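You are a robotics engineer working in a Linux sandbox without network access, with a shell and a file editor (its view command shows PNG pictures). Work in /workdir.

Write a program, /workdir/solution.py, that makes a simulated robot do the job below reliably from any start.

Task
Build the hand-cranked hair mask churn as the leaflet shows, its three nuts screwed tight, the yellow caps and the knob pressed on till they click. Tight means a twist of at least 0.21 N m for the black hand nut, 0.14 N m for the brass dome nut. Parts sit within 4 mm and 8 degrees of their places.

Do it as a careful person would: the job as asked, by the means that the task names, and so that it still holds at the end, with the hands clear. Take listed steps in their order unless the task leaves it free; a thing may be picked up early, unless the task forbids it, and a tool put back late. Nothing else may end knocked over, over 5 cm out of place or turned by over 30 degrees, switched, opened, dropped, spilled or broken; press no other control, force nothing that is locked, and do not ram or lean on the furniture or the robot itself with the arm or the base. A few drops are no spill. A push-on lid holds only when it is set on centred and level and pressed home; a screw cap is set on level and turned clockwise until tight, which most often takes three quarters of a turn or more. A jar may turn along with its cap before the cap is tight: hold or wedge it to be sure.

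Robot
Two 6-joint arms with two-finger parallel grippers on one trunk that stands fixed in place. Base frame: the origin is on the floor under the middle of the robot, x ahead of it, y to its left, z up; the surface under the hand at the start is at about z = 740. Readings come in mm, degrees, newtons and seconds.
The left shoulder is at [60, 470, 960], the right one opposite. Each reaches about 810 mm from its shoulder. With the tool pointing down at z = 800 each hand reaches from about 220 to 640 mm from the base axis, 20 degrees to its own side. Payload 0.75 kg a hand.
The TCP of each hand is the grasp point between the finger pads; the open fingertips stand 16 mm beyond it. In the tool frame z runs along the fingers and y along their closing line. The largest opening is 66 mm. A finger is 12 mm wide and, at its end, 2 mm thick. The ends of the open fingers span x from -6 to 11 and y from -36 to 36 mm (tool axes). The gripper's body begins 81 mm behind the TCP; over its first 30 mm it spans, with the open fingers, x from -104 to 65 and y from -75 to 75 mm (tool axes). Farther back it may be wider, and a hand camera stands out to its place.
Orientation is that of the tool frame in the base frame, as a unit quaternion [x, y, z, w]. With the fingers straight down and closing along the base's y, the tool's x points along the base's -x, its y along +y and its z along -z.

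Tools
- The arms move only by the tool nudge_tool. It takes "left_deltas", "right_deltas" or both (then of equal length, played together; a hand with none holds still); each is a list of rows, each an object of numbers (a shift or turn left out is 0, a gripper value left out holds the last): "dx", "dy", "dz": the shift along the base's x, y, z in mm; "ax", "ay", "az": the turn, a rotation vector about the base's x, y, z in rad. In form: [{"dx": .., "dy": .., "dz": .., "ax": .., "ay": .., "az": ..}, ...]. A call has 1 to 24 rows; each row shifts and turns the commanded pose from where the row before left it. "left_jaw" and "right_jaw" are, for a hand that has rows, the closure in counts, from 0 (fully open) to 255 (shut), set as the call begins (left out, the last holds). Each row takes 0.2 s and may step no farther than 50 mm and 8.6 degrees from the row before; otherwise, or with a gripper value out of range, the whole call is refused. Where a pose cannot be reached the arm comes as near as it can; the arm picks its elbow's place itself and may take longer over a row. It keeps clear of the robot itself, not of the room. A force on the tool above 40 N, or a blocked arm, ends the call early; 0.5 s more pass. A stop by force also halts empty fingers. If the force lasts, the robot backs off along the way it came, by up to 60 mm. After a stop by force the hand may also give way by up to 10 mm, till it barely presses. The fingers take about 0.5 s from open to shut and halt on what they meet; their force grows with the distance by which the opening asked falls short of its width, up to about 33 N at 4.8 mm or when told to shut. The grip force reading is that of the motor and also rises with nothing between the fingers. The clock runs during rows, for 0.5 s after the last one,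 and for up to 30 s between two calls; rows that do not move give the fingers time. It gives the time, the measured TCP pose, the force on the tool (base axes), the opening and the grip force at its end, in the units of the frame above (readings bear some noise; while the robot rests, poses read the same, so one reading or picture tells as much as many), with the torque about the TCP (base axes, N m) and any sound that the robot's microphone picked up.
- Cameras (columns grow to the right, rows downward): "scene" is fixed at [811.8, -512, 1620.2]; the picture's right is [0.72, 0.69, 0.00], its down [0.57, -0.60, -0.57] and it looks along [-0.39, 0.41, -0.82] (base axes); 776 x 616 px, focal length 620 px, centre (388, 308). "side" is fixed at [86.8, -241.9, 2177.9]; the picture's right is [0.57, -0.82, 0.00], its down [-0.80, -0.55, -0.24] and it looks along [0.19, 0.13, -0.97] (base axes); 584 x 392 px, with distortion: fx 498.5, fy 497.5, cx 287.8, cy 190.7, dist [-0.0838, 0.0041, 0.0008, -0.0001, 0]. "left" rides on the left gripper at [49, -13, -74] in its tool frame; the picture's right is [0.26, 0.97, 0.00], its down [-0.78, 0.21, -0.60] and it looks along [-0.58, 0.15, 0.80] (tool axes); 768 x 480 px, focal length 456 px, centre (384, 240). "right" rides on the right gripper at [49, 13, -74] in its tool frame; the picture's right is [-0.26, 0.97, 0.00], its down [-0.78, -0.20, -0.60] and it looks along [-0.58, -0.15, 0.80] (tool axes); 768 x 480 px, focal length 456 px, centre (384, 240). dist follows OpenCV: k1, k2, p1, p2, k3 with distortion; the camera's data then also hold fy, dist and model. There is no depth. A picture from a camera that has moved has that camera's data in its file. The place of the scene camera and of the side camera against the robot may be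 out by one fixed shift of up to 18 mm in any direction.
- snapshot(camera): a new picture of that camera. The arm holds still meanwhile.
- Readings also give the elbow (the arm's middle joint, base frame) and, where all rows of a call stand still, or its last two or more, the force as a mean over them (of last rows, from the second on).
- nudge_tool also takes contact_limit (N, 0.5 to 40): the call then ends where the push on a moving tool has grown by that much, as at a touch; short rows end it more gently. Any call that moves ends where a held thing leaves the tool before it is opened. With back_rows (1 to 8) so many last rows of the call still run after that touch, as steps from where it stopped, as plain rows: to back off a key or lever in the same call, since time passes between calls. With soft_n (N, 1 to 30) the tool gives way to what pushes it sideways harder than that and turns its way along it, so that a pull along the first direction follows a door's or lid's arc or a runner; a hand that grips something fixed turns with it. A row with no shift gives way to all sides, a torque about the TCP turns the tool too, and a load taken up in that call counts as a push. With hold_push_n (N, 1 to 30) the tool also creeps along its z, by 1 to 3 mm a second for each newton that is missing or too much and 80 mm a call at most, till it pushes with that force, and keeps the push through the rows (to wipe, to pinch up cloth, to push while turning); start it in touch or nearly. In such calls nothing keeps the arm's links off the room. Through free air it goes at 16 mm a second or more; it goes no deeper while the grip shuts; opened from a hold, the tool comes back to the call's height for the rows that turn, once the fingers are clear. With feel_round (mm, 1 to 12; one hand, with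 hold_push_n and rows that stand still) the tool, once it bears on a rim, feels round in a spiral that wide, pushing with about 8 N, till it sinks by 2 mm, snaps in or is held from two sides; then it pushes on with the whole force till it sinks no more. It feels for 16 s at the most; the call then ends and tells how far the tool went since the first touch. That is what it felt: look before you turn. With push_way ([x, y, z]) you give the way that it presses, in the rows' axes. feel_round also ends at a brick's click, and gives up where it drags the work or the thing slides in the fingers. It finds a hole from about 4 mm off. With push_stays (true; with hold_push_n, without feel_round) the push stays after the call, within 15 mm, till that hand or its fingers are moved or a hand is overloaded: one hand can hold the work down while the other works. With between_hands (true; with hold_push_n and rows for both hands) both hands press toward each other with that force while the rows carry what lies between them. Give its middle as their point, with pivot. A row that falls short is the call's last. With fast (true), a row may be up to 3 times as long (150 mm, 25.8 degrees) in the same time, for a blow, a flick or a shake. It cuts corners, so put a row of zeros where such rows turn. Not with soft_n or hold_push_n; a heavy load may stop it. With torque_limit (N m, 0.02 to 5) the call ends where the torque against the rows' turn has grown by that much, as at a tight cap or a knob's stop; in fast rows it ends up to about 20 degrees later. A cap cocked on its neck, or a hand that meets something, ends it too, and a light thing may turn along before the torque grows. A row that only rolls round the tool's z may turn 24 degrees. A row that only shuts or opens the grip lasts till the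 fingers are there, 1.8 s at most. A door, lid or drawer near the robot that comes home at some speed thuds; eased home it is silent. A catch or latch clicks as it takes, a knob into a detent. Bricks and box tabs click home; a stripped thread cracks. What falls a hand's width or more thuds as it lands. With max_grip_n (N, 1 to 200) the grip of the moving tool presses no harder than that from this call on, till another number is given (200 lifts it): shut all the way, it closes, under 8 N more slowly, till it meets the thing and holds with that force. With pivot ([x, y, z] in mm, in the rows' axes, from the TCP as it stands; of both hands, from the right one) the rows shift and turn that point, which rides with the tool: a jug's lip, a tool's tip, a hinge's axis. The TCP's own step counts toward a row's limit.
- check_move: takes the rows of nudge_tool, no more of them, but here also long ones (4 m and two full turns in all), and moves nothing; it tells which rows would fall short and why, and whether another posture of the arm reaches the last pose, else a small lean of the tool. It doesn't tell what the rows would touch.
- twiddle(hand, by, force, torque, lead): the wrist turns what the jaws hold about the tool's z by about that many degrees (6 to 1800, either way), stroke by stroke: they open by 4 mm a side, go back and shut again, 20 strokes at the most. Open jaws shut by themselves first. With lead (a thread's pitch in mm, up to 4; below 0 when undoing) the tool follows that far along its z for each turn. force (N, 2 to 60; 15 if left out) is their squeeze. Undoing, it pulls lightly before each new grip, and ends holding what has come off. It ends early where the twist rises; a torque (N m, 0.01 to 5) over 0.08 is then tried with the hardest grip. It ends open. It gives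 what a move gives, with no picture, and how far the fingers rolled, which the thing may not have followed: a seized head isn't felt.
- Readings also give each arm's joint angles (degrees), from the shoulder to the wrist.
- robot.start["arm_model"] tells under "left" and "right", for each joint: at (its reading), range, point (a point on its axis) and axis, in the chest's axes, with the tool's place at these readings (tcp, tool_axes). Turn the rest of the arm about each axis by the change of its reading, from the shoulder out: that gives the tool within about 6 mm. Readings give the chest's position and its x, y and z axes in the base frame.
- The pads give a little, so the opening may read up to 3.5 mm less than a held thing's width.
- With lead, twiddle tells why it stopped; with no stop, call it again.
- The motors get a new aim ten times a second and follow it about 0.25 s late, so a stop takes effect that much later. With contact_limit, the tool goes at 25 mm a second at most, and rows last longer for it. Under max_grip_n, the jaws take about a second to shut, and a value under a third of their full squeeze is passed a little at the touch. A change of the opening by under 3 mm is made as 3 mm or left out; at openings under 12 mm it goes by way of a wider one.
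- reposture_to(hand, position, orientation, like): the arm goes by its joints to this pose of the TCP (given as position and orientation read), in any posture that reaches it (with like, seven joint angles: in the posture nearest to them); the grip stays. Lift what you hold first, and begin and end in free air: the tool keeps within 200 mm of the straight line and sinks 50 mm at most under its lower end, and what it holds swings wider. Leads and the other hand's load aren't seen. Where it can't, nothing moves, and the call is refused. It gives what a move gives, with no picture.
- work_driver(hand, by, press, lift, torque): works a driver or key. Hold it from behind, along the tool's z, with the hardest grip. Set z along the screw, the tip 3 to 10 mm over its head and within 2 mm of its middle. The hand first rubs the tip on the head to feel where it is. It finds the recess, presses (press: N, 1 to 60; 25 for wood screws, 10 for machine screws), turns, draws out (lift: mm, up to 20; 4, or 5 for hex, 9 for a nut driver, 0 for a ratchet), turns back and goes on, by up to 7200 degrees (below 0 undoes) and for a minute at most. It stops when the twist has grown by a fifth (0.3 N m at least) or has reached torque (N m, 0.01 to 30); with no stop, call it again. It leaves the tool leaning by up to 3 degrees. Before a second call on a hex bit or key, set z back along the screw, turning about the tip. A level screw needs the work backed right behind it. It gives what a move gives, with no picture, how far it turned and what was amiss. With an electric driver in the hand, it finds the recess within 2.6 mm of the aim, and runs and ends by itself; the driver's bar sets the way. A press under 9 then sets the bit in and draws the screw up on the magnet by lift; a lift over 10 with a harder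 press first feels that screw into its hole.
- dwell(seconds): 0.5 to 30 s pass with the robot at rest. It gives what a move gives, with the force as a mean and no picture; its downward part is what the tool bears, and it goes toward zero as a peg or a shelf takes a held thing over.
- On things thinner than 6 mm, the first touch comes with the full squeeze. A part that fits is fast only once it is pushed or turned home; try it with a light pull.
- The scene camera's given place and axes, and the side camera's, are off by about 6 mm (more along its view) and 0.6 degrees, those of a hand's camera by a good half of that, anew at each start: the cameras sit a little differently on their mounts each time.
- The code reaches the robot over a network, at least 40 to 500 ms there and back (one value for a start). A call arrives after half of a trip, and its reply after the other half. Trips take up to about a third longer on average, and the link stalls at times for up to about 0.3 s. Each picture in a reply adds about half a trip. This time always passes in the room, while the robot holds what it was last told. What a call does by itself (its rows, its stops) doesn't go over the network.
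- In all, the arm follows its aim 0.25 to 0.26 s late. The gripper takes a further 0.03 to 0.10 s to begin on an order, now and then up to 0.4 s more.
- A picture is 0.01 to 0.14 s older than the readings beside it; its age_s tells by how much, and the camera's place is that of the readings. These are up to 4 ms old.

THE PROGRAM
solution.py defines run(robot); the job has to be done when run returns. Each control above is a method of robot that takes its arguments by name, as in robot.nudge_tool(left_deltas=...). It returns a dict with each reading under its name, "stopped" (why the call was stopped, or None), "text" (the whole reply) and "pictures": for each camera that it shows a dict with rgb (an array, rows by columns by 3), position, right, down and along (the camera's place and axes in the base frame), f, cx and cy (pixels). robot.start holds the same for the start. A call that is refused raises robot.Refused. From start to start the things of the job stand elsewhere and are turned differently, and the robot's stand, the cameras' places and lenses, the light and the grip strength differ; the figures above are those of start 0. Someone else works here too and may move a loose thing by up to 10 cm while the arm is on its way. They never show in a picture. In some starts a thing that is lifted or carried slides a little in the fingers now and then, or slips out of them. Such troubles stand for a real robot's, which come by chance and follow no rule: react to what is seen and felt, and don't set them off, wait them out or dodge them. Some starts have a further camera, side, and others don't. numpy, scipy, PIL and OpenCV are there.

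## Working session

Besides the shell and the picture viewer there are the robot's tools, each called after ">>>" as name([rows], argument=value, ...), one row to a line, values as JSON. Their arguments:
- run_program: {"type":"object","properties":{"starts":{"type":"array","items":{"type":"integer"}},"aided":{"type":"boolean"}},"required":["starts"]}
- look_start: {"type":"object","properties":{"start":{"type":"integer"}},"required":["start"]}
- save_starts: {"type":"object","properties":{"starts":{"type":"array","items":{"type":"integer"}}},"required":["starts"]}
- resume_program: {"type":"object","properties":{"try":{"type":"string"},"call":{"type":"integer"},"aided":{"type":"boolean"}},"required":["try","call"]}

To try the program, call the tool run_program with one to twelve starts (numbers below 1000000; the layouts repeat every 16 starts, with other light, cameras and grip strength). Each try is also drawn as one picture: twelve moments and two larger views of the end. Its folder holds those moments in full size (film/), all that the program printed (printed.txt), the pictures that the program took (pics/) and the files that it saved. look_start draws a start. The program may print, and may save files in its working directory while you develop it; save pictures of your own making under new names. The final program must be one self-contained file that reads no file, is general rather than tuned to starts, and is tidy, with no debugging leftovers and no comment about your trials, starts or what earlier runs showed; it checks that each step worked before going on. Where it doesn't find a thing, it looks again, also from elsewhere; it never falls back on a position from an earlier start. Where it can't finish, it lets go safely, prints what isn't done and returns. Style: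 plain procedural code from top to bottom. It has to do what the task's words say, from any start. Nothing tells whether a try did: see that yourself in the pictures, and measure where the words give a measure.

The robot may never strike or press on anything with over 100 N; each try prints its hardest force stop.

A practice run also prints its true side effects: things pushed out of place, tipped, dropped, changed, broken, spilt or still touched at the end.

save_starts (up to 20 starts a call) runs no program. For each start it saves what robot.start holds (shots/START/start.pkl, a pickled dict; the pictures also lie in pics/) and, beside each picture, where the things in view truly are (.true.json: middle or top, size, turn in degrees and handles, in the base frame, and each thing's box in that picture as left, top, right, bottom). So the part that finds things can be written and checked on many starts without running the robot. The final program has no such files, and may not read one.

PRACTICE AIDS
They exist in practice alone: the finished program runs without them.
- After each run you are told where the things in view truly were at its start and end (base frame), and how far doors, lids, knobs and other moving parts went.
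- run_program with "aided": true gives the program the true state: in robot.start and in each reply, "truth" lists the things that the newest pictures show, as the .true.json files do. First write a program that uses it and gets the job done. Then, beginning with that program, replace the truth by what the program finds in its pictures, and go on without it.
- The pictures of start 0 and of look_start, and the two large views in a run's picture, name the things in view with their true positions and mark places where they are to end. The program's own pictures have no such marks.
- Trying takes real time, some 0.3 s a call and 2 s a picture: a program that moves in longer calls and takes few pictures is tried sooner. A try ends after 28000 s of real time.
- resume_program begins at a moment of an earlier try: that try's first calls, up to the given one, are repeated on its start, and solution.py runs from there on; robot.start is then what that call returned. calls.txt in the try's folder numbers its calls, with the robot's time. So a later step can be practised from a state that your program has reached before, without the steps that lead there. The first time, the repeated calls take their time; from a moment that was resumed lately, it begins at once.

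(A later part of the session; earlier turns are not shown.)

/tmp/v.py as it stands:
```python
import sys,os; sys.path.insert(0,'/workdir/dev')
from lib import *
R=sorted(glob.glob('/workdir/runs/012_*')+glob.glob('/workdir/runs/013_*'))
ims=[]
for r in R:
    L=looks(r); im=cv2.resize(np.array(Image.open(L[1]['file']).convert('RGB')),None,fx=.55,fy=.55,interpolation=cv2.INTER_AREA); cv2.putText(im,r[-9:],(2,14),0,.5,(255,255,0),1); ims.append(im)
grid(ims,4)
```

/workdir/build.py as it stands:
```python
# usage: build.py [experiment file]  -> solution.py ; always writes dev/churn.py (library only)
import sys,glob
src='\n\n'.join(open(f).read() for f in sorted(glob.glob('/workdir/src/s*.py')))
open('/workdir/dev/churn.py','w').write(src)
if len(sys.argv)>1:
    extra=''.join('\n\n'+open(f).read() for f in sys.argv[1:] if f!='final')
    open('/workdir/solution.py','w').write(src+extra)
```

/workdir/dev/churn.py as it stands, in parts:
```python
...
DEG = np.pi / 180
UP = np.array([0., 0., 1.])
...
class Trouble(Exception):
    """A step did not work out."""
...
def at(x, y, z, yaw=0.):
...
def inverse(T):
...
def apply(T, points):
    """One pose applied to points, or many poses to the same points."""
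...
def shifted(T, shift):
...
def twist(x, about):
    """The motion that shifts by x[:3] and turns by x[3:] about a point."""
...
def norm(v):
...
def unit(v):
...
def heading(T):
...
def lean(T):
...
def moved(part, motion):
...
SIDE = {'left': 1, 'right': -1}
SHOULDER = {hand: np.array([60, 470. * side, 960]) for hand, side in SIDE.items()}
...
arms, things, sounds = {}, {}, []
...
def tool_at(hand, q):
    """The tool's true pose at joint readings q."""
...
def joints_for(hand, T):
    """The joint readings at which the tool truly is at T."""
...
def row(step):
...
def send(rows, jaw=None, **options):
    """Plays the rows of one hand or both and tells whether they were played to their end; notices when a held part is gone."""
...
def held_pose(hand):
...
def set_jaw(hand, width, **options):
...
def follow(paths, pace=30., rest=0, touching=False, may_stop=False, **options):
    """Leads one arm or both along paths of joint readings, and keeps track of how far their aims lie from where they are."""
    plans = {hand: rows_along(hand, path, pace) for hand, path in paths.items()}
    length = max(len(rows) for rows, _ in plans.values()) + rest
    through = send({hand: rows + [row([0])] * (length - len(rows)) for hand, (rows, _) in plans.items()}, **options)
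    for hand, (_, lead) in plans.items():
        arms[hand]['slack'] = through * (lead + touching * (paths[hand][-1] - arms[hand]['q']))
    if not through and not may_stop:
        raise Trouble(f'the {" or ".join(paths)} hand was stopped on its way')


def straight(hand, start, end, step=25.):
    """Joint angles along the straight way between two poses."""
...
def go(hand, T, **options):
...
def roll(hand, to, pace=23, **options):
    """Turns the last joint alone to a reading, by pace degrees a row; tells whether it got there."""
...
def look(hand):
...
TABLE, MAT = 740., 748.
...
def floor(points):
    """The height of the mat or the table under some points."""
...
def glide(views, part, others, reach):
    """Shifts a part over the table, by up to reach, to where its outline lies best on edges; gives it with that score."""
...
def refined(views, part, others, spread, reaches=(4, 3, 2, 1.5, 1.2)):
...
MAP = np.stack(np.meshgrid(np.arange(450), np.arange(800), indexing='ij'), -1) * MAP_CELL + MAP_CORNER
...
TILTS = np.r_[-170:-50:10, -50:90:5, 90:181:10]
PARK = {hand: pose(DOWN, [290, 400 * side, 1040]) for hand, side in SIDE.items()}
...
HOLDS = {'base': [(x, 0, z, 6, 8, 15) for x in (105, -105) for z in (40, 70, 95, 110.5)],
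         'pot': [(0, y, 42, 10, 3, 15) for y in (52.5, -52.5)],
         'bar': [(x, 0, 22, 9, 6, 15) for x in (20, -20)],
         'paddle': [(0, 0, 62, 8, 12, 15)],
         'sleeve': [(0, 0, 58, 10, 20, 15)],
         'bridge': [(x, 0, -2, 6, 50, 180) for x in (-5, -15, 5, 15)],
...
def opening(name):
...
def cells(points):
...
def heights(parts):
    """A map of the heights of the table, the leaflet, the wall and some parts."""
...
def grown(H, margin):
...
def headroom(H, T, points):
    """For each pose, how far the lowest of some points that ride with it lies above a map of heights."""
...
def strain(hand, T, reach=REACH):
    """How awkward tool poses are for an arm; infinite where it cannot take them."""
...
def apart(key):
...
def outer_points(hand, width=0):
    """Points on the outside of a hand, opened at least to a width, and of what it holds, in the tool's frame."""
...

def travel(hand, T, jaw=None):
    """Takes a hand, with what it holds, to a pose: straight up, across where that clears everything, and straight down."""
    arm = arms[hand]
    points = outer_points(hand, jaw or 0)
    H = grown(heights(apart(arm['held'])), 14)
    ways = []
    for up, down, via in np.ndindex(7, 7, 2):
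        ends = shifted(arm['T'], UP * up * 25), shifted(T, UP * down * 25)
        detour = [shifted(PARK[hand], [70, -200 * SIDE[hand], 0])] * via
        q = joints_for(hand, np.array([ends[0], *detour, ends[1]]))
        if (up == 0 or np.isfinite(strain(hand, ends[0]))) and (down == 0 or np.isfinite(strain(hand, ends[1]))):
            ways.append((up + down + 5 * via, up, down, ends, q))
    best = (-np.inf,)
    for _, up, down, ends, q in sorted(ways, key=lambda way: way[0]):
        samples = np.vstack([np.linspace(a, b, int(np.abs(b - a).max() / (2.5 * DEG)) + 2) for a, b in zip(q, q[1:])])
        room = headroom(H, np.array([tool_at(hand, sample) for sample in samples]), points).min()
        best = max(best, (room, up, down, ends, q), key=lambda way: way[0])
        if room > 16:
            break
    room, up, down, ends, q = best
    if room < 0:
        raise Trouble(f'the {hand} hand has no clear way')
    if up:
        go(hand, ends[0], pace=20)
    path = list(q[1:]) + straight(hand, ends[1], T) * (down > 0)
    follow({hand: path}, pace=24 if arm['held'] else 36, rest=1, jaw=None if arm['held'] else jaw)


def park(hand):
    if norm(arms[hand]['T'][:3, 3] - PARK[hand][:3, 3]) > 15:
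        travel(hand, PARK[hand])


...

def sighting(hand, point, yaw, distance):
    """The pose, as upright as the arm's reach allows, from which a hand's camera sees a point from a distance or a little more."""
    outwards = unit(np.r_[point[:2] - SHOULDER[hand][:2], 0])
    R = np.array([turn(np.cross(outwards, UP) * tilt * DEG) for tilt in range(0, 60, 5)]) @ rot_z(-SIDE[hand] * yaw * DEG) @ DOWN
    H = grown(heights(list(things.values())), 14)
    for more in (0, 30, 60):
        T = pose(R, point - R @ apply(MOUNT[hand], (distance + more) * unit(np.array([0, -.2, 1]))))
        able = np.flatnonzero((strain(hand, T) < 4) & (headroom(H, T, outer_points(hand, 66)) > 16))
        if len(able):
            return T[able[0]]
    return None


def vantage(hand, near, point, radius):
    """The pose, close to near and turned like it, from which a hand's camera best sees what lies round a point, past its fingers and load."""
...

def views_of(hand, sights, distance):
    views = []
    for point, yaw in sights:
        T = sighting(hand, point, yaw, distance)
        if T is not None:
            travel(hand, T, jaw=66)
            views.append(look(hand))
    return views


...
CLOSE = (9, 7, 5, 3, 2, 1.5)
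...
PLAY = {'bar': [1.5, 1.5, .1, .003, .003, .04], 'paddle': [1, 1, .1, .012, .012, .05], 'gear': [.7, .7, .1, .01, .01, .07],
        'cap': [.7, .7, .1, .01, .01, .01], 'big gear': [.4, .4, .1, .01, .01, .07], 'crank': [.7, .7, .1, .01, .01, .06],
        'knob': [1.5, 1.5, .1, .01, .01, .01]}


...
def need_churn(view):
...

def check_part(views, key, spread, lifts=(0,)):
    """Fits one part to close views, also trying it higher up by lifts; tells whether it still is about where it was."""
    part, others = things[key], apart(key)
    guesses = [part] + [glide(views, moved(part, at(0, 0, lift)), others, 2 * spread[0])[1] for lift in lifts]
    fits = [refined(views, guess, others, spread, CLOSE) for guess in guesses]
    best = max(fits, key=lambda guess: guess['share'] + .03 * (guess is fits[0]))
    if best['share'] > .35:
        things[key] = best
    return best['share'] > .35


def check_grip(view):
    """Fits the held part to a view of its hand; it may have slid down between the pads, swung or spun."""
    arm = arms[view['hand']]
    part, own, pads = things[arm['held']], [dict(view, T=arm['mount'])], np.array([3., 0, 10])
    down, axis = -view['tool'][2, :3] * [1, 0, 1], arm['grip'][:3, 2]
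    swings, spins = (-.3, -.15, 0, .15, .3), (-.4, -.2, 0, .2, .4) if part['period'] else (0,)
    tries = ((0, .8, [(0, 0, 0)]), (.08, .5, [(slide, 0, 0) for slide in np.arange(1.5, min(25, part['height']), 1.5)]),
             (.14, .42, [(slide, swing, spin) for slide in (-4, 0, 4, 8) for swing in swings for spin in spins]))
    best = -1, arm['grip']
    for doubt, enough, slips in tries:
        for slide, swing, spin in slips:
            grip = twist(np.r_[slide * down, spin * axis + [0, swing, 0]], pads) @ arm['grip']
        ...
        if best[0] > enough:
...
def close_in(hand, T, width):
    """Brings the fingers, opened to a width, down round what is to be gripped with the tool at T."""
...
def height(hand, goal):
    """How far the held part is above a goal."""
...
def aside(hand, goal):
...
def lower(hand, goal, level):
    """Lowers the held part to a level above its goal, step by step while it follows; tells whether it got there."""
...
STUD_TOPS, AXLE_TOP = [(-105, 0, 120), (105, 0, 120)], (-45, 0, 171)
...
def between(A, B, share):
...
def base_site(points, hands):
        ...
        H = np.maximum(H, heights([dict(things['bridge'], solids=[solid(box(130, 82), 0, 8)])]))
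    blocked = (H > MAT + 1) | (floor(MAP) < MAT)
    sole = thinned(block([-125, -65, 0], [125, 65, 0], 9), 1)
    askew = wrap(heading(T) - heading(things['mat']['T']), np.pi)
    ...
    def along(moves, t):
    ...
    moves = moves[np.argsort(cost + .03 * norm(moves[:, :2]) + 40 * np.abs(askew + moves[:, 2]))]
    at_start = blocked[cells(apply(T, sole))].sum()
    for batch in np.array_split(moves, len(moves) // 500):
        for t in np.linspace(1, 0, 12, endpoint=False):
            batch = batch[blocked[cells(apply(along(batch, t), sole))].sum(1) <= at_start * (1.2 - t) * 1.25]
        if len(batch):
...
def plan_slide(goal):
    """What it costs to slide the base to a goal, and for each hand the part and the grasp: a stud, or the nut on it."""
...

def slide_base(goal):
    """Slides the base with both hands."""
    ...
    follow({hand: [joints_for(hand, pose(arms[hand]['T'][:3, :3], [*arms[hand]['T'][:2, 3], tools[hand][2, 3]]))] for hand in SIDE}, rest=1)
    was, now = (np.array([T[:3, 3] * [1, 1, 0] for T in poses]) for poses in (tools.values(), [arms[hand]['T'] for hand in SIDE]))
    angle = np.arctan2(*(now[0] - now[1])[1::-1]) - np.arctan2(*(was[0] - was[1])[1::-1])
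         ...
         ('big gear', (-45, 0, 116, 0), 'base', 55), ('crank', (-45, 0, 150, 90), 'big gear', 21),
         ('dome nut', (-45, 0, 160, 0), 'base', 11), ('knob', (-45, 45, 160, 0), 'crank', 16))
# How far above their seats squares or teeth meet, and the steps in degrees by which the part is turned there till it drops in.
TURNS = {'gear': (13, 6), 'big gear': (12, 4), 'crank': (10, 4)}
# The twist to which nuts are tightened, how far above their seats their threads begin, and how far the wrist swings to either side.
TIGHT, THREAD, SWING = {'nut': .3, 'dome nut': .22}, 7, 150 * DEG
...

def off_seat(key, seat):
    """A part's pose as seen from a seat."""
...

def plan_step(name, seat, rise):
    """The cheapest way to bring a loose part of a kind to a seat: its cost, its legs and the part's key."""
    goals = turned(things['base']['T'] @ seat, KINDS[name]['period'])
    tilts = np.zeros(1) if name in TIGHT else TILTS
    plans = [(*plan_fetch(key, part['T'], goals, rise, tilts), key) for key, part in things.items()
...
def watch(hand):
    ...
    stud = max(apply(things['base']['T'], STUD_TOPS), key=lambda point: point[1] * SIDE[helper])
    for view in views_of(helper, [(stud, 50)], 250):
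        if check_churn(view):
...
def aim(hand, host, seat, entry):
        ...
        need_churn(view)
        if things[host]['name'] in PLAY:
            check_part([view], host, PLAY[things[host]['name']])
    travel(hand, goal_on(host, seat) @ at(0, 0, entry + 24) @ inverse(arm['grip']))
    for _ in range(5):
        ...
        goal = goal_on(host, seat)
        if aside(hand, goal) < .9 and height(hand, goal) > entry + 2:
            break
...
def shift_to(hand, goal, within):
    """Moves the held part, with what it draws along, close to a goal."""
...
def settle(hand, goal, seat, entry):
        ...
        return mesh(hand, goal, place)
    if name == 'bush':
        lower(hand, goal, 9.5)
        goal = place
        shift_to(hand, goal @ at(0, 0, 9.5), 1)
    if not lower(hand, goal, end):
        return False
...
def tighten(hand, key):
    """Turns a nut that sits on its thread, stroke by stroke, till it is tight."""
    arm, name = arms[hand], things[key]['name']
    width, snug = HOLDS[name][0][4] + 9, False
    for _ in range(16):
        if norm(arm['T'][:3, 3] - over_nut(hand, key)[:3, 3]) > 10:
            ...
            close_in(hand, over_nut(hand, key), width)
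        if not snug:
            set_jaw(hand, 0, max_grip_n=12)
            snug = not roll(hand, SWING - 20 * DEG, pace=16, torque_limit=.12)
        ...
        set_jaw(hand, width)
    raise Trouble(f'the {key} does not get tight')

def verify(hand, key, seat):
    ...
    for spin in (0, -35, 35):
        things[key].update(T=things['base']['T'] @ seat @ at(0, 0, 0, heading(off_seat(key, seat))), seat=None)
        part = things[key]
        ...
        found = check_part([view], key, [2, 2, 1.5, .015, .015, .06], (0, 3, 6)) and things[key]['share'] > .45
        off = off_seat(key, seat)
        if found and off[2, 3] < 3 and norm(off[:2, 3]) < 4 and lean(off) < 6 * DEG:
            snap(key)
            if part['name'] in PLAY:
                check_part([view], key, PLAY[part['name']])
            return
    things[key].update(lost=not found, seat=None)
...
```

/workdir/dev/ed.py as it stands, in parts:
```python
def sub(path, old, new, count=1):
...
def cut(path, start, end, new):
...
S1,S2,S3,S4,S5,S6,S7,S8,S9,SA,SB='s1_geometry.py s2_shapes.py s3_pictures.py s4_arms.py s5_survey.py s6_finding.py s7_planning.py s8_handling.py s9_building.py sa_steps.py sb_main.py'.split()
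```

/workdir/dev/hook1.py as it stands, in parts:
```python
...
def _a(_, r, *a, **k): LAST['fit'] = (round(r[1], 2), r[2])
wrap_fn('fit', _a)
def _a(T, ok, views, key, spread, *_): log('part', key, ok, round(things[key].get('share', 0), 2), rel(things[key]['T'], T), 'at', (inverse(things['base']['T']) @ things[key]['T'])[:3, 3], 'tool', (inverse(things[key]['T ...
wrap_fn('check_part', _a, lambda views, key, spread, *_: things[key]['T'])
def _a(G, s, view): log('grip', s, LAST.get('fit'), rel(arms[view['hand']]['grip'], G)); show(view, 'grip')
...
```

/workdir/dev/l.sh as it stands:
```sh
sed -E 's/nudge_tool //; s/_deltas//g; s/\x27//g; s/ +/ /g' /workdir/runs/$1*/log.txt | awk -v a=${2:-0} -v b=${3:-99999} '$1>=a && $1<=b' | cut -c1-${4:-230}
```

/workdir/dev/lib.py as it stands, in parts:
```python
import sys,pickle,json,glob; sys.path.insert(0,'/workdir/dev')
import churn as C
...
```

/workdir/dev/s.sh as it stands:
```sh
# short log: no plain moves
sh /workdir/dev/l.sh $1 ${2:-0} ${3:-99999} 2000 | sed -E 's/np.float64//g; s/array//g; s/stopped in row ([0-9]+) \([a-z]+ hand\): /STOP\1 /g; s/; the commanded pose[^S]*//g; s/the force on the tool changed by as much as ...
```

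View /tmp/a.png

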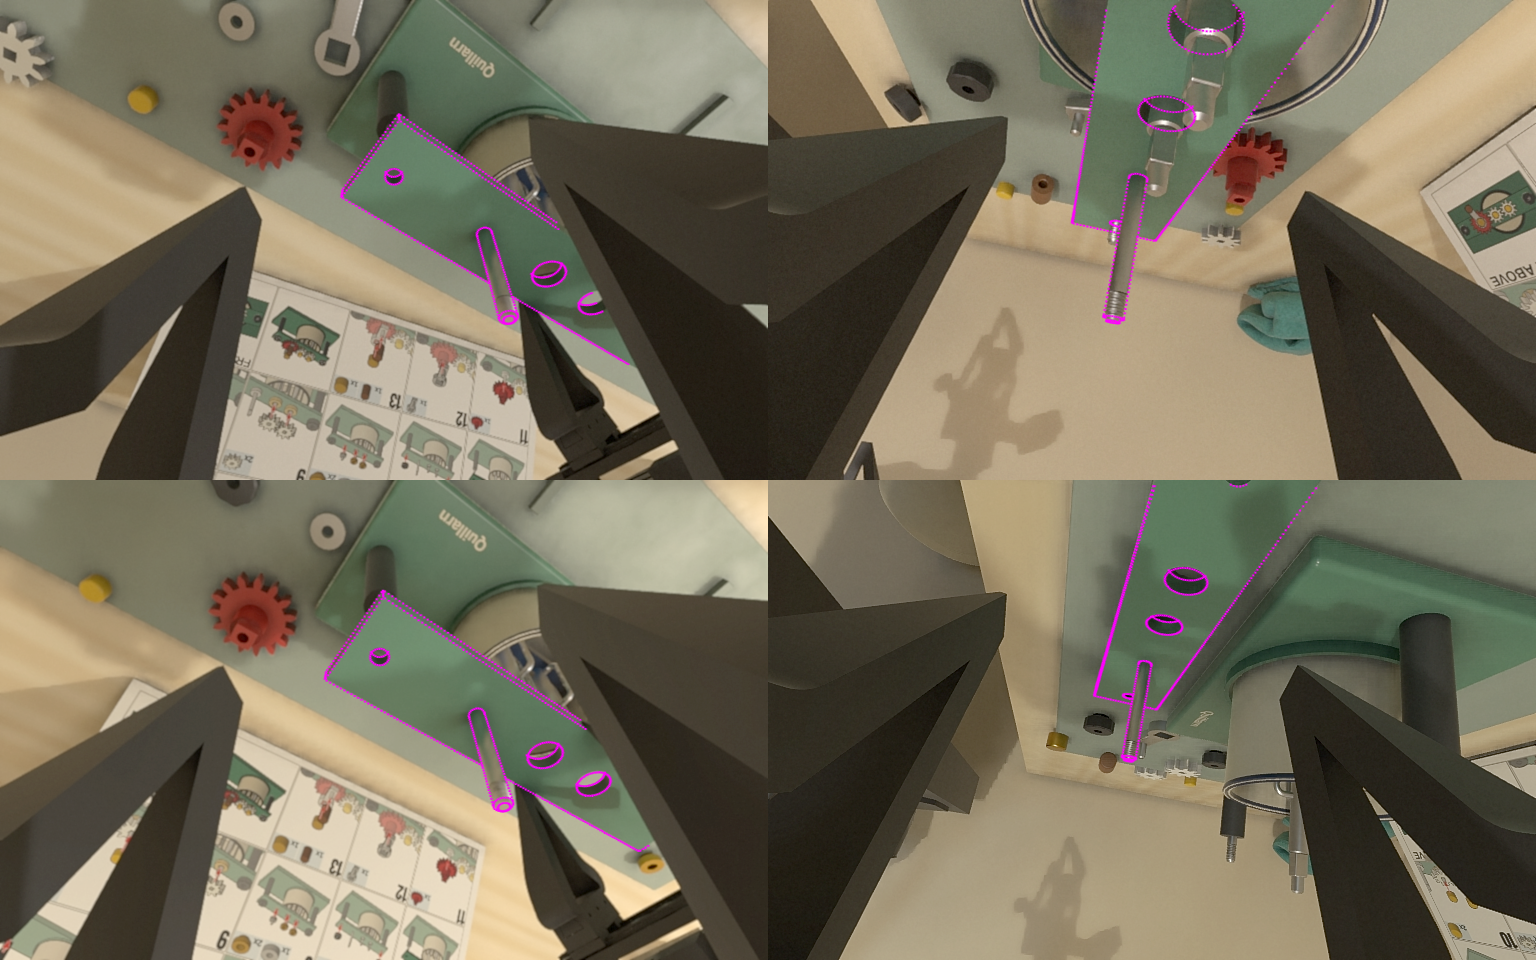

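```bash
cd /workdir; sh dev/l.sh 033_start12 875 927 200 | grep -v -E "^[0-9]+ (churn|grip)" | head -60
```

```text
875 part cap 2 True 0.93 [ 0.5 0.3 -1.6] [-0. -0.1 0. ] at [ 45.4 -0.5 127.4] tool [ -9.5 -34.2 57.8]
875 part cap 2 True 0.66 [-0.5 -0.6 -0. ] [-0. -0. 0.] at [ 44.4 0.5 129. ] tool [ -9.1 -32.9 56.2]
875 verify cap 2 0.66 mine [ 44.4 0.5 136. ] yaw -117.3 tilt 0.1 true [ 45. 0. 135.] yaw -70.0 tilt 0 z [128. 143.]
875 DONE 15 cap t=1642 07:05
875 plan big gear [463.2 -34.9] 4.3 [(right, np.float64(4.3), tilt, 10, array([462.8, -79.8, 864.1]))]
876 {right: 2} t=1644 r p=[436.7 -15.8 957.5] F=[ 0.5 -0.2 -3.1] w=65.8 g=0.0 
877 {right: 24, right_jaw: 0} t=1650 r p=[ 463.4 -130.2 974.5] F=[-7.7 -7.7 -3.2] w=65.8 g=0.1 
878 {right: 8, right_jaw: 0} t=1652 r p=[ 462.1 -135. 900. ] F=[0.1 0.5 1.6] w=65.8 g=0.0 
879 part big gear True 0.82 [-0.2 0.1 -0. ] [-0.1 -0.1 -0.2] at [-157.9 -100.7 -0.1] tool [-61.8 -97.7 151. ]
880 {right: 5} t=1654 r p=[ 462.3 -135.4 976.2] F=[-8.2 -8. -3. ] w=65.8 g=0.0 
881 {right: 10, right_jaw: 116} t=1656 r p=[ 560.1 -199.8 802.8] F=[2.2 1.7 1.6] w=35.7 g=0.0 
882 {right: 7} t=1658 r p=[ 558.2 -195.6 790.8] F=[-1.9 -1.5 1. ] w=35.7 g=0.0 
883 {right: 7} t=1660 r p=[ 560.6 -197.8 791. ] F=[1.8 0.3 1.6] w=35.7 g=0.0 
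884 {right: 3} t=1661 r p=[ 559.9 -198.3 782.8] F=[1.9 1.7 0.8] w=35.7 g=0.1 
885 {right: 1, max_grip_n: 200, right_jaw: 255} t=1662 r p=[ 559.4 -198.7 780.6] F=[2.3 1.2 5.1] w=22.8 g=33.5 
886 {right: 6} t=1664 r p=[ 559.5 -198.4 821.1] F=[ 0.6 0. -4. ] w=22.8 g=32.9 
886 PRINT Trouble: the right hand has no clear way.
887 {right: 24} t=1670 r p=[ 492.7 -235.8 830. ] F=[ 6.8 3.8 -2.4] w=22.8 g=33.2 
888 {right: 9} t=1672 r p=[ 464.1 -252.9 804.6] F=[1. 0.3 1.5] w=22.8 g=32.8 
890 {right: 11} t=1675 r p=[ 463. -253.1 787.3] F=[ 0.7 -0.1 0.8] w=22.8 g=32.5 
890 hover 9 [-0.1 0.8 8.4]
891 {right: 4} t=1676 r p=[ 462.8 -252.9 778.8] F=[ 0.2 -0.3 7.5] w=22.8 g=32.8 
891 lower -1 True [-0.1 0.8 -0.1] [ 0.2 -0.3 7.5]
892 {right: 1} t=1677 r p=[ 462.8 -252.9 778.8] F=[1.6 0. 6.7] w=22.8 g=33.3 
893 {right: 1} t=1678 r p=[ 462.8 -252.9 778.8] F=[2.6 1.3 4.9] w=22.8 g=32.7 
894 {right: 1, right_jaw: 116} t=1680 r p=[ 463.7 -252.4 778.8] F=[2.1 1.7 0.8] w=36.0 g=0.1 
895 {right: 4} t=1681 r p=[ 464.9 -252.1 831.5] F=[-0.9 0.2 -3.7] w=36.0 g=0.0 
896 {right: 19} t=1686 r p=[ 286. -404.8 1043. ] F=[3.5 0.9 1.7] w=36.0 g=0.0 
896 plan big gear [463.2 -34.9] 0.7 [(right, np.float64(0.7), tilt, 10, array([462.8, -79.8, 864.1]))]
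897 {right: 20, right_jaw: 0} t=1691 r p=[ 425.3 -249.5 820.8] F=[-3.1 -1.8 1.1] w=65.8 g=0.0 
898 part big gear True 0.81 [ 0.3 0.2 -0.2] [-0.3 -0.1 -0. ] at [-218. -4.4 -0.5] tool [-34.5 14.6 73.2]
899 {right: 4, right_jaw: 116} t=1692 r p=[ 463.4 -253.3 802.1] F=[-4.6 -2.4 2.5] w=36.0 g=0.1 
900 {right: 7} t=1694 r p=[ 463.8 -255.3 788.4] F=[0.7 0.1 1. ] w=36.0 g=0.0 
901 {right: 3} t=1696 r p=[ 462.7 -255.2 779.6] F=[0. 0.1 2.5] w=36.0 g=0.0 
902 {right: 1, max_grip_n: 200, right_jaw: 255} t=1696 r p=[ 463. -255.1 779.4] F=[ 1.1 -0.1 5.4] w=22.8 g=33.5 
903 {right: 6} t=1698 r p=[ 463.7 -254.4 819.1] F=[-0.4 0.3 -4.1] w=22.8 g=32.9 
904 {right: 24} t=1704 r p=[ 397.3 -114. 1000.1] F=[-4.8 -6.4 -3.2] w=22.8 g=32.6 
905 {right: 6} t=1706 r p=[411.2 -67.8 973.8] F=[-6.5 -6.9 -2.5] w=22.8 g=33.3 
907 {right: 6} t=1708 r p=[461.1 -84.2 974. ] F=[-0.5 0.2 0.8] w=22.8 g=33.0 
908 {right: 12} t=1711 r p=[458.2 -81. 954.9] F=[-3.8 -1.5 -1.4] w=22.8 g=32.5 
909 {right: 12} t=1714 r p=[461.4 -82.2 956.6] F=[-5.1 -4.1 -1.6] w=22.8 g=32.8 
909 hover 63 [-0.4 -0.7 62. ]
910 aimed big gear right [-0.4 -0.8 61.9] mine [-45. -0.8 199.9] yaw -0.3 tilt 0.2 true [-44. -1. 200.] yaw 179.0 tilt 1 z [177. 222.] | host | cam [-52.6 27.5 91.6]
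911 {right: 4} t=1716 r p=[461.2 -81.9 948.6] F=[2.5 1.8 2.1] w=22.8 g=33.2 
912 {right: 3} t=1717 r p=[461.2 -81.6 947.8] F=[ 2.1 1.7 11.3] w=22.8 g=33.0 
913 {right: 4} t=1719 r p=[460.4 -82.2 943.6] F=[0.7 0.9 2.2] w=22.8 g=32.5 
913 lower 49 True [-0.7 -0.3 49.3] [0.7 0.9 2.2]
914 {right: 4} t=1720 r p=[459.8 -82.4 933.3] F=[2.5 2.1 2.2] w=22.8 g=33.4 
915 {right: 4} t=1721 r p=[459.9 -82.8 926.8] F=[1.2 1.2 2.2] w=22.8 g=32.7 
916 {right: 4} t=1723 r p=[460.1 -82.1 920.2] F=[0.5 1.6 2.4] w=22.8 g=32.9 
917 {right: 4} t=1724 r p=[459.9 -82.3 913.3] F=[0. 1. 2.2] w=22.8 g=32.6 
918 {right: 3} t=1725 r p=[459.5 -82.6 910.3] F=[1. 0.9 1.8] w=22.8 g=32.7 
918 lower 15 True [-1. 0.1 16.2] [1. 0.9 1.8]
919 {right: 4} t=1727 r p=[459.4 -82. 902.9] F=[2.4 2.5 2.8] w=22.8 g=33.1 
920 {right: 3} t=1728 r p=[459.3 -82.3 901.6] F=[1.9 2.1 2.4] w=22.8 g=33.0 
920 lower 6 True [-0.7 -0. 7.1] [1.9 2.1 2.4]
920 lower 6 True [-0.7 -0. 7.1] [1.9 2.1 2.4]
921 {right: 3} t=1729 r p=[459.5 -82. 897.8] F=[0.6 1.1 1.6] w=22.8 g=32.8 
922 {right: 3} t=1730 r p=[459.5 -82. 896. ] F=[0.5 0.7 1.7] w=22.8 g=33.1 
922 lower 0.5 True [-0.2 -0.4 1.9] [0.5 0.7 1.7]
```

```bash
cd /workdir; cat > /tmp/e.py <<'E'
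import sys; sys.path.insert(0,'/workdir/dev')
from ed import *
# follow tells whether it got through
sub(S4,'''        raise Trouble(f'the {" or ".join(paths)} hand was stopped on its way')
''','''        raise Trouble(f'the {" or ".join(paths)} hand was stopped on its way')
    return through
''')
# travel
cut(S7,'def travel(','def park(','''def ways(hand, start, end):
    """The ways between two poses, the shortest first: how far they rise at either end, and the poses that they pass between."""
    found = []
    for up, down in np.ndindex(7, 7):
        ends = [shifted(start, UP * up * 25), shifted(end, UP * down * 25)]
        top = max(T[2, 3] for T in ends)
        near = [shifted(T, 120 * unit((SHOULDER[hand] - T[:3, 3]) * [1, 1, 0]) + UP * (top - T[2, 3])) for T in ends]
        able = np.isfinite(strain(hand, np.array(ends + near))) | [up == 0, down == 0, False, False]
        found += [(up + down + cost, up, down, [ends[0], *detour, ends[1]]) for cost, detour, usable in (
            (0, [], True), (4, near[:1], able[2]), (4, near[1:], able[3]), (5, [shifted(PARK[hand], [70, -200 * SIDE[hand], 0])], True),
            (7, near, able[2] and able[3])) if usable and able[0] and able[1]]
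    return [way[1:] for way in sorted(found, key=lambda way: way[0])]


def clearest_way(hand, T, points):
    """The shortest way to a pose on which some points of a hand keep well clear of everything, or else the clearest way."""
    tops, choice = heights(apart(arms[hand]['held'])), ways(hand, arms[hand]['T'], T)
    for margin in (14, 6):
        H, best = grown(tops, margin), (0, None)
        for way in choice:
            q = joints_for(hand, np.array(way[2]))
            samples = np.vstack([np.linspace(a, b, int(np.abs(b - a).max() / (2.5 * DEG)) + 2) for a, b in zip(q, q[1:])])
            room = headroom(H, np.array([tool_at(hand, sample) for sample in samples]), points).min()
            if room > 16:
                return way
            best = max(best, (room, way), key=lambda found: found[0])
        if best[1]:
            return best[1]
    raise Trouble(f'the {hand} hand has no clear way')


def travel(hand, T, jaw=None):
    """Takes a hand, with what it holds, to a pose: straight up, across where that clears everything, and straight down."""
    held = arms[hand]['held']
    up, down, poses = clearest_way(hand, T, outer_points(hand, jaw or 0))
    if up:
        go(hand, poses[0], pace=20)
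    path = list(joints_for(hand, np.array(poses[1:]))) + straight(hand, poses[-1], T) * (down > 0)
    follow({hand: path}, pace=24 if held else 36, rest=1, jaw=None if held else jaw)


''')
sub(S7,'''def sighting(hand, point, yaw, distance):
    """The pose, as upright as the arm's reach allows, from which a hand's camera sees a point from a distance or a little more."""''',
'''def sighting(hand, point, yaw, distance, least):
    """The pose, leaning by least degrees or what the reach asks, from which a hand's camera sees a point from about a distance."""''')
sub(S7,'for tilt in range(0, 60, 5)])','for tilt in range(least, 60, 5)])')
sub(S8,'''def views_of(hand, sights, distance):''','''def views_of(hand, sights, distance, least=0):''')
sub(S8,'sighting(hand, point, yaw, distance)','sighting(hand, point, yaw, distance, least)')
sub(SA,"views_of(helper, [(stud, 50)], 250)","views_of(helper, [(stud, 80)], 210, 25)")
# check_part with spins
cut(S8,'def check_part(','def check_grip(','''def check_part(views, key, spread, lifts=(0,), spins=()):
    """Fits one part to close views, also trying it higher up by lifts and turned by spins; tells whether it is about where it was."""
    part, others = things[key], apart(key)
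    guesses = [part] + [glide(views, moved(part, at(0, 0, lift)), others, 2 * spread[0])[1] for lift in lifts]
    guesses += [dict(part, T=part['T'] @ at(0, 0, 0, spin * DEG)) for spin in spins]
    fits = [refined(views, guess, others, spread, CLOSE) for guess in guesses]
    best = max(fits, key=lambda guess: guess['share'] + .03 * (guess is fits[0]))
    if best['share'] > .35:
        things[key] = best
    return best['share'] > .35


def check_play(view, key):
    """Fits a built part to a view if it is free to move in its seat."""
    name = things[key]['name']
    if name in PLAY:
        check_part([view], key, PLAY[name], spins=SPINS.get(name, ()))


''')
sub(S8,"""'crank': [.7, .7, .1, .01, .01, .06],
        'knob': [1.5, 1.5, .1, .01, .01, .01]}
""","""'crank': [.7, .7, .5, .03, .03, .06],
        'knob': [1.5, 1.5, 1, .03, .03, .01]}
# The angles in degrees by which the parts that carry pins off their axes may have swung round.
SPINS = {'bar': (-12, -6, 6, 12), 'crank': np.r_[-36:0:6, 6:37:6]}
""")
sub(SA,'''        if things[host]['name'] in PLAY:
            check_part([view], host, PLAY[things[host]['name']])
''','''        check_play(view, host)
''')
sub(SA,'''            if part['name'] in PLAY:
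                check_part([view], key, PLAY[part['name']])
''','''            check_play(view, key)
''')
cut(SA,'def off_seat(','def plan_step(','''def seated(key, seat):
    """The pose of a part in the middle of a seat, turned as it is. The crank's arm weighs it down to one side."""
    place = things['base']['T'] @ seat
    droop = twist(np.array([0, 0, 0, 0, 5 * DEG * (key == 'crank'), 0]), np.array([12, 0, 0]))
    return place @ at(0, 0, 0, heading(inverse(place) @ things[key]['T'])) @ droop


def snap(key):
    things[key]['T'] = seated(key, things[key]['seat'])


''')
sub(SA,"T=things['base']['T'] @ seat @ at(0, 0, 0, heading(off_seat(key, seat))), seat=None","T=seated(key, seat), seat=None")
sub(SA,"off = off_seat(key, seat)","off = inverse(seated(key, seat)) @ things[key]['T']")
sub(SA,"('dome nut', (-45, 0, 160, 0), 'base', 11)","('dome nut', (-45, 0, 162, 0), 'base', 9)")
sub(SA,"tilts = np.zeros(1) if name in TIGHT else TILTS","tilts = np.zeros(1) if name in TIGHT else np.arange(-50, 46, 5)")
sub(SA,"if aside(hand, goal) < .9 and height(hand, goal) > entry + 2:","if aside(hand, goal) < .9 and height(hand, goal) > entry + 2 and lean(inverse(goal) @ held_pose(hand)) < 1.5 * DEG:")
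sub(SA,'''    if name == 'bush':
        lower(hand, goal, 9.5)
        goal = place
        shift_to(hand, goal @ at(0, 0, 9.5), 1)
''','''    if name in SECOND_ENTRY:
        goal = place if name == 'bush' else goal
        lower(hand, goal, SECOND_ENTRY[name])
        shift_to(hand, goal @ at(0, 0, SECOND_ENTRY[name]), .9)
''')
sub(SA,"# The twist to which nuts","""# The levels just above those at which the parts that pass over the paddles meet their holes.
SECOND_ENTRY = {'bridge': 24, 'bush': 9.5}
# The twist to which nuts""")
cut(SA,"        if not snug:\n","    raise Trouble(f'the {key} does not get tight')",'''        set_jaw(hand, 0, max_grip_n=200 if snug else 12)
        if snug:
            tight = arm['width'] > width - 13 and not roll(hand, arm['q'][5] + 35 * DEG, pace=1.5, torque_limit=TIGHT[name])
        snug = not snug and not roll(hand, SWING, pace=16, torque_limit=.12)
        set_jaw(hand, width)
        if tight:
            return
''')
sub(SA,"""width, snug = HOLDS[name][0][4] + 9, False
    for _ in range(16):""","""width, snug, tight = HOLDS[name][0][4] + 9, False, False
    for _ in range(20):""")
sub(SA,'''"""Turns a nut that sits on its thread, stroke by stroke, till it is tight."""''','''"""Turns a nut that sits on its thread with a light grip, stroke by stroke, till it is snug, and then tight with a hard grip."""''')
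# base site
sub(S9,"    blocked = (H > MAT + 1) | (floor(MAP) < MAT)\n","    blocked = ((H > MAT + 1) | (floor(MAP) < MAT)) & (np.abs((MAP - T[:2, 3]) @ T[:2, :2]) > [127, 67]).any(-1)\n")
sub(S9,"    at_start = blocked[cells(apply(T, sole))].sum()\n","")
sub(S9,"batch = batch[blocked[cells(apply(along(batch, t), sole))].sum(1) <= at_start * (1.2 - t) * 1.25]","batch = batch[~blocked[cells(apply(along(batch, t), sole))].any(1)]")
cut(S9,'def slide_base(',"    was, now = (",'''def carry_base(stages):
    """Lifts the base, which both hands hold, just off the mat, takes it through stages of motions, and sets it down."""
    tools, lag = {hand: arms[hand]['T'] for hand in SIDE}, dict(left=4 * UP, right=4 * UP)
    for motions in stages:
        for _ in range(3):
            aims = {hand: shifted(motions @ tools[hand], 6 * UP) for hand in SIDE}
            through = follow({hand: joints_for(hand, shifted(aims[hand], lag[hand])) for hand in SIDE}, rest=2, touching=True, may_stop=True)
            miss = {hand: (aims[hand][-1] - arms[hand]['T'])[:3, 3] for hand in SIDE}
            if not through or max(map(norm, miss.values())) < 3:
                break
            motions, lag = motions[-1:], {hand: lag[hand] + .7 * miss[hand] for hand in SIDE}
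    ends = {hand: shifted(arms[hand]['T'], UP * (tools[hand] - arms[hand]['T'])[2, 3]) for hand in SIDE}
    follow({hand: [joints_for(hand, ends[hand])] for hand in SIDE}, pace=3, rest=1, may_stop=True)
    return tools


def slide_base(goal):
    """Moves the base to a goal with both hands."""
    cost, grips = plan_slide(goal)
    if cost == np.inf:
        raise Trouble('the base cannot be gripped')
    for hand, (key, grasp) in grips.items():
        T = things[key]['T'] @ grasp
        travel(hand, vantage(hand, T, T[:3, 3], 20), jaw=66)
        need_churn(look(hand))
        close_in(hand, things[key]['T'] @ grasp, opening(things[key]['name']))
    send({hand: [row([0])] for hand in SIDE}, jaw=0, max_grip_n=200)
    if any(abs(arms[hand]['width'] + 1 - HOLDS[things[key]['name']][0][4]) > 3.2 for hand, (key, _) in grips.items()):
        raise Trouble('the base is not between the fingers')
    start = things['base']['T']
    count = int(norm(apply(goal, STUD_TOPS) - apply(start, STUD_TOPS)).max() / 6) + 2
    motions = np.array([between(start, goal, k / count) @ inverse(start) for k in range(count + 1)])
    tools = carry_base([motions[:1], motions[1:]])
''')
E
python3 /tmp/e.py; sed -n '/^def carry_base/,$p' src/s9*.py; sed -n '/^def tighten/,/^def verify/p' src/sa*.py
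```

```text
def carry_base(stages):
    """Lifts the base, which both hands hold, just off the mat, takes it through stages of motions, and sets it down."""
    tools, lag = {hand: arms[hand]['T'] for hand in SIDE}, dict(left=4 * UP, right=4 * UP)
    for motions in stages:
        for _ in range(3):
            aims = {hand: shifted(motions @ tools[hand], 6 * UP) for hand in SIDE}
            through = follow({hand: joints_for(hand, shifted(aims[hand], lag[hand])) for hand in SIDE}, rest=2, touching=True, may_stop=True)
            miss = {hand: (aims[hand][-1] - arms[hand]['T'])[:3, 3] for hand in SIDE}
            if not through or max(map(norm, miss.values())) < 3:
                break
            motions, lag = motions[-1:], {hand: lag[hand] + .7 * miss[hand] for hand in SIDE}
    ends = {hand: shifted(arms[hand]['T'], UP * (tools[hand] - arms[hand]['T'])[2, 3]) for hand in SIDE}
    follow({hand: [joints_for(hand, ends[hand])] for hand in SIDE}, pace=3, rest=1, may_stop=True)
    return tools


def slide_base(goal):
    """Moves the base to a goal with both hands."""
    cost, grips = plan_slide(goal)
    if cost == np.inf:
        raise Trouble('the base cannot be gripped')
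    for hand, (key, grasp) in grips.items():
        T = things[key]['T'] @ grasp
        travel(hand, vantage(hand, T, T[:3, 3], 20), jaw=66)
        need_churn(look(hand))
        close_in(hand, things[key]['T'] @ grasp, opening(things[key]['name']))
    send({hand: [row([0])] for hand in SIDE}, jaw=0, max_grip_n=200)
    if any(abs(arms[hand]['width'] + 1 - HOLDS[things[key]['name']][0][4]) > 3.2 for hand, (key, _) in grips.items()):
        raise Trouble('the base is not between the fingers')
    start = things['base']['T']
    count = int(norm(apply(goal, STUD_TOPS) - apply(start, STUD_TOPS)).max() / 6) + 2
    motions = np.array([between(start, goal, k / count) @ inverse(start) for k in range(count + 1)])
    tools = carry_base([motions[:1], motions[1:]])
    was, now = (np.array([T[:3, 3] * [1, 1, 0] for T in poses]) for poses in (tools.values(), [arms[hand]['T'] for hand in SIDE]))
    angle = np.arctan2(*(now[0] - now[1])[1::-1]) - np.arctan2(*(was[0] - was[1])[1::-1])
    move_churn(twist(np.r_[(now - was).mean(0), UP * angle], was.mean(0)))
    for hand, (key, _) in grips.items():
        set_jaw(hand, opening(things[key]['name']) + 6)
    for hand in SIDE:
        T = arms[hand]['T']
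        travel(hand, vantage(hand, T, T[:3, 3], 20), jaw=66)
        check_churn(look(hand))
def tighten(hand, key):
    """Turns a nut that sits on its thread with a light grip, stroke by stroke, till it is snug, and then tight with a hard grip."""
    arm, name = arms[hand], things[key]['name']
    width, snug, tight = HOLDS[name][0][4] + 9, False, False
    for _ in range(20):
        if norm(arm['T'][:3, 3] - over_nut(hand, key)[:3, 3]) > 10:
            travel(hand, shifted(over_nut(hand, key), UP * 22), jaw=width)
        roll(hand, -SWING)
        view = look(hand)
        need_churn(view)
        if not check_part([view], key, [1, 1, 1.5, .005, .005, .15], (0, -2.5, 2.5)):
            things[key].update(lost=True, thread=None)
            raise Trouble(f'the {key} is not on its thread')
        miss = (over_nut(hand, key) - arm['T'])[:3, 3]
        if norm(miss[:2]) > 2.2 or abs(miss[2]) > 3 or lean(arm['T']) < 178 * DEG:
            close_in(hand, over_nut(hand, key), width)
        set_jaw(hand, 0, max_grip_n=200 if snug else 12)
        if snug:
            tight = arm['width'] > width - 13 and not roll(hand, arm['q'][5] + 35 * DEG, pace=1.5, torque_limit=TIGHT[name])
        snug = not snug and not roll(hand, SWING, pace=16, torque_limit=.12)
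        set_jaw(hand, width)
        if tight:
            return
    raise Trouble(f'the {key} does not get tight')


def verify(hand, key, seat):
```

```bash
cd /workdir; export OMP_NUM_THREADS=1; python3 - <<'E'
import sys; sys.path.insert(0,'/workdir/dev')
from ed import *
sub(SA,"arm['width'] > width - 13","arm['width'] > width - 12")
sub('/workdir/dev/hook1.py',"def _a(T, ok, views, key, spread, *_):","def _a(T, ok, views, key, spread, *_, **__):")
sub('/workdir/dev/hook1.py',"lambda views, key, spread, *_:","lambda views, key, spread, *_, **__:")
E
python3 build.py; cd dev; (python3 t_plan2.py 0 1 2 3 4 6 7 8 > /tmp/p1.txt 2>&1 &) ; timeout 560 python3 t_plan2.py 9 10 11 12 13 14 15 > /tmp/p2.txt 2>&1; cat /tmp/p1.txt /tmp/p2.txt
```

```text
0 78 [466,-51,90 0.3] pot:L25(1) [466,-39,90 0.2] bar:L20(3) pad:L30(2) pad:L-40(8) sle:L10>R10(3) sle:L10(1) bri:R15(2) [470,-23,100 0.3] nut:R-5>L-0(5) nut:R-15>R-0(6) col:R-30(3) bus:R25(2) bus:L-30(3) gea:R15(2) gea:R-35(5) cap:R20(2) cap:R30(3) big:R15(0) cra:R15(1) [466,-83,90 0.1] dom:R-30>R-0(6) kno:R-100>R45(12)
1 43 [458,-26,90 0.1] pot:L15(1) bar:L20(3) pad:L25(2) pad:L20(1) sle:L5>R10(3) sle:L10(1) [458,70,90 0.3] bri:L15(1) nut:R-0>L-0(4) [454,14,90 0.2] nut:R-0(1) col:R15(1) bus:L20(2) bus:L10(1) gea:R-35(4) gea:R15>L15(5) cap:R30(2) cap:R65>R45(11) big:R20(1) cra:R20(2) [454,-70,90 0.1] dom:R-0(2) kno:R45(4)
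2 42 [456,-22,90 0.0] pot:L15(0) bar:L20(2) pad:L25(2) pad:L20(2) sle:L5>R10(3) sle:L5(1) [456,78,90 0.3] bri:L10(1) nut:R10>L-0(4) [452,14,90 0.2] nut:R-25>R-0(6) col:R-35(3) bus:L20(1) bus:L10(1) gea:R30(3) gea:R10>L15(5) cap:R25(2) cap:R35(3) big:R15(4) cra:R20(2) [452,-66,90 0.0] dom:R-0(1) kno:R55>R-0(8)
3 128 [512,40,-90 0.8] pot:L25(1) [512,60,-90 0.2] bar:L20(2) pad:L20(1) pad:L30(3) sle:L10(0) sle:L5>R25(4) bri:R-25>L-30(12) [524,-32,-100 0.6] nut:R-0(2) [512,60,-90 0.4] nut:L-0(1) col:L35(3) bus:L25(3) bus:L30(3) gea:R40(4) gea:R35(4) cap:R40(3) cap:R35(3) big:R20>L15(4) cra:R10>L15(4) [508,-228,-90 2.0] dom:R-0(1) kno:R80>R-50(15)
8 67 [463,-49,90 0.3] pot:L25(1) bar:L-25(9) pad:R30(2) pad:L25(2) sle:L5>R10(3) sle:L15(1) bri:R15(2) [467,-21,100 0.3] nut:R-5>L-0(5) nut:R-0(2) col:R15(1) bus:R25(1) bus:L20(2) gea:R15(2) gea:R-30(5) cap:R25(2) cap:R30(3) big:R10>R15(5) cra:R15(2) [463,-81,90 0.1] dom:R-0(1) kno:R80>R-45(12)
9 15 [424,-39,90 0.0] pot:L15(0) bar:L20(3) pad:L25(2) pad:L15(1) sle:L-0>R-0(4) sle:L5(1) bri:R30(4) nut:R-15>L-0(7) nut:R-0(1) col:R40(3) bus:L25(2) bus:L15(1) gea:R10(0) gea:R15(2) cap:R15(2) cap:R20(3) big:R10(2) cra:R10(1) dom:R-0(2) kno:R50>R-0(8)
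10 31 [463,-39,90 0.0] pot:L20(1) bar:L20(3) pad:L30(2) pad:L20(2) sle:L5>R10(3) sle:L10(1) bri:L30(5) nut:R-0>L-0(7) nut:R-30>R-0(5) col:R-25(3) bus:L30(3) bus:L25(2) gea:R15(1) gea:R20(4) cap:R20(1) cap:R30(3) big:R15(3) cra:R15(1) [459,-75,90 0.1] dom:R-0(2) kno:R-50(5)
11 43 [482,-42,90 0.1] pot:L25(1) [466,54,100 0.2] bar:L15(2) pad:L15(0) pad:L5(0) sle:L35(3) sle:L-0(0) bri:L15(1) nut:R-0>L-0(4) [454,14,90 0.2] nut:R-25>R-0(6) col:R15(1) bus:L20(1) bus:L10(1) gea:R20(4) gea:R15>L15(5) cap:R25(2) cap:R35(3) big:R20(1) cra:R20(2) [454,-70,90 0.1] dom:R-0(2) kno:R-45(6)
13 63 [463,42,-90 0.5] pot:L15(0) bar:L20(1) pad:L20(0) pad:L20(2) sle:L5(0) sle:L-0>R15(4) [463,-46,-90 0.3] bri:L10>R20(5) nut:R-0(1) [459,-6,-90 0.2] nut:R-15>L-0(7) col:R30(2) bus:L25(3) bus:R-40(5) gea:R25(2) gea:R15(2) cap:R20(1) cap:R15(1) big:R10>L20(5) cra:R35(3) [459,70,-90 0.1] dom:R-0>L-0(5) kno:R50>L15(10)
14 38 [463,-40,90 0.0] pot:L20(1) bar:L20(4) pad:L30(2) pad:L20(1) sle:L5>R10(3) sle:L10(1) bri:R30(3) nut:R-0>L-0(7) nut:R-0(1) col:R10(1) bus:R30(2) bus:L25(2) gea:R15(2) gea:R20(5) cap:R20(2) cap:R30(3) big:R15(3) cra:R10(1) [463,-80,90 0.1] dom:R-0(3) kno:R-90>R-45(12)
15 39 [458,-26,90 0.0] pot:L15(1) bar:L-15(6) pad:L25(1) pad:L20(2) sle:L5>R10(3) sle:L5(1) bri:L25(5) nut:R5>L-0(5) nut:R-0(2) col:R15(1) bus:L25(2) bus:L-100>L45(12) gea:R15(1) gea:R20(5) cap:R20(1) cap:R30(3) big:R15(0) cra:R20(2) [450,-66,90 0.0] dom:R-0(1) kno:R35(2)
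```

```bash
cd /workdir; sh dev/s.sh 033_start12 1109 1187 200 | grep -E "plan|churn|grip|part|aimed|lower|bear|PRINT|verify|shifted"; python3 dev/v.py 033_start12 1112-1121 1165-1185
```

```text
1109 churn True ((0.68), 886) [0.3 0.3 0.8] [-0.1 -0.1 0.1] z 0.2
1109 part dome nut True 0.79 [-0. -0.2 0.6] [-0.1 0.1 -0. ] at [-45.2 0. 160.6] tool [ 7.7 14.2 48. ]
1109 verify dome nut 0.79 mine [-45.1 -0. 168.5] yaw 122.6 tilt 0.0
1109 plan knob [459.8 -81.2] 4.5 [(right, (4.5), tilt, 60, ([ 412.9, -124.4, 908.2]))]
1112 part knob True 0.82 [-2. -5.8 -0.7] [ 0.9 0.1 -0.5] at [-297.4 74.8 9.5] tool [-28.4 32.5 25.4]
1116 {right: 1, max_grip_n: 200, right_jaw: 255} t=2084 r p=[ 374.7 -350.7 767.7] F=[-0.8 -0.6 1.7] w=21.0 g=33.1 
1120 grip True ((0.81), 81) [-0.3 -0.2 -0.5] [ 0. 0.3 -0.1]
1120 churn False ((0.62), 31) [-0. -0. -0.2] [0.1 0.1 0. ] z 0.0
1120 PRINT Trouble: the churn is not where it was.
1149 grip True ((0.93), 81) [-0.2 0. 0.3] [ 0. -0.5 -0.3]
1152 lower -1 True [-0.3 -1.3 -3.5] [-3. -3. 2.6]
1157 plan knob [459.8 -81.3] 6.1 [(right, (6.1), tilt, 50, ([ 413.4, -124.6, 907.7]))]
1157 plan knob [499.8 122.7] 5.1 [(right, (5.1), tilt, 50, ([447.8, 86.1, 907.7]))]
1160 part knob True 0.8 [-0.2 0.2 -0.9] [-0.7 -0. 0.2] at [-70.2 114.8 10.3] tool [-27.3 33.2 28.6]
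1165 {right: 1, max_grip_n: 200, right_jaw: 255} t=2203 r p=[ 335.2 -171.4 764.6] F=[-2.1 -1.3 1.7] w=21.0 g=33.0 
1170 grip True ((0.82), 87) [ 0.3 0. -0.6] [-0.1 0.5 0.5]
1170 churn True ((0.63), 119) [ 0.2 -0.2 0.4] [ 0.1 0. -0.3] z 0.1
1170 part crank True 0.45 [0.5 0.2 0.1] [ 0. -0.4 0.6] at [-44.9 -0.2 150. ] tool [59.7 43. 61.7]
1173 grip True ((0.84), 88) [ 0.1 0. -0.2] [ 0.1 0.4 -0.6]
1173 churn True ((0.59), 180) [-0.2 0.2 0.4] [ 0. -0. -0.] z 0.5
1175 grip True ((0.79), 87) [-0.1 0. -0.1] [-0.1 -0.5 0.5]
1175 churn True ((0.63), 177) [ 0.3 -0.2 -0.3] [-0. -0. -0.1] z 0.2
1175 aimed knob right [-0.5 0.2 25.6] mine [-46.1 44.2 201.5] yaw 90.6 tilt 0.7 | host mine [-45.3 18.9 163. ] yaw 91.0 tilt 0.3 true [-45.7 19.4 163. ] yaw -90.0 tilt 3 z [148. 177.] | cam [-70.3 -54
1177 lower 10 True [ 0.5 0.8 10.2] [1. 0.1 1.9]
1178 lower 0.5 True [1.3 1.1 1.3] [0.5 0.5 2.2]
1179 bear 24 [-47.6 46.9 154.8] [ 5. 3.7 22.2]
1180 shifted [ 0.8 0.6 -1.1]
1185 churn True ((0.82), 395) [ 0.1 -1.2 1.2] [-0.3 -0. 0.1] z 1.4
1185 part knob True 0.47 [-0.5 -0.8 -0.7] [ 0.5 -0.6 0. ] at [-45.8 45.5 159.3] tool [-43. 42.3 50.1]
1185 part knob True 0.41 [-1.8 1.1 0. ] [ 0.2 -0.1 0. ] at [-44. 46.9 160. ] tool [-44. 44.4 49.4]
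1185 verify knob 0.41 mine [-44. 46.9 176. ] yaw 89.7 tilt 0.2
1187 PRINT The churn is built.
```

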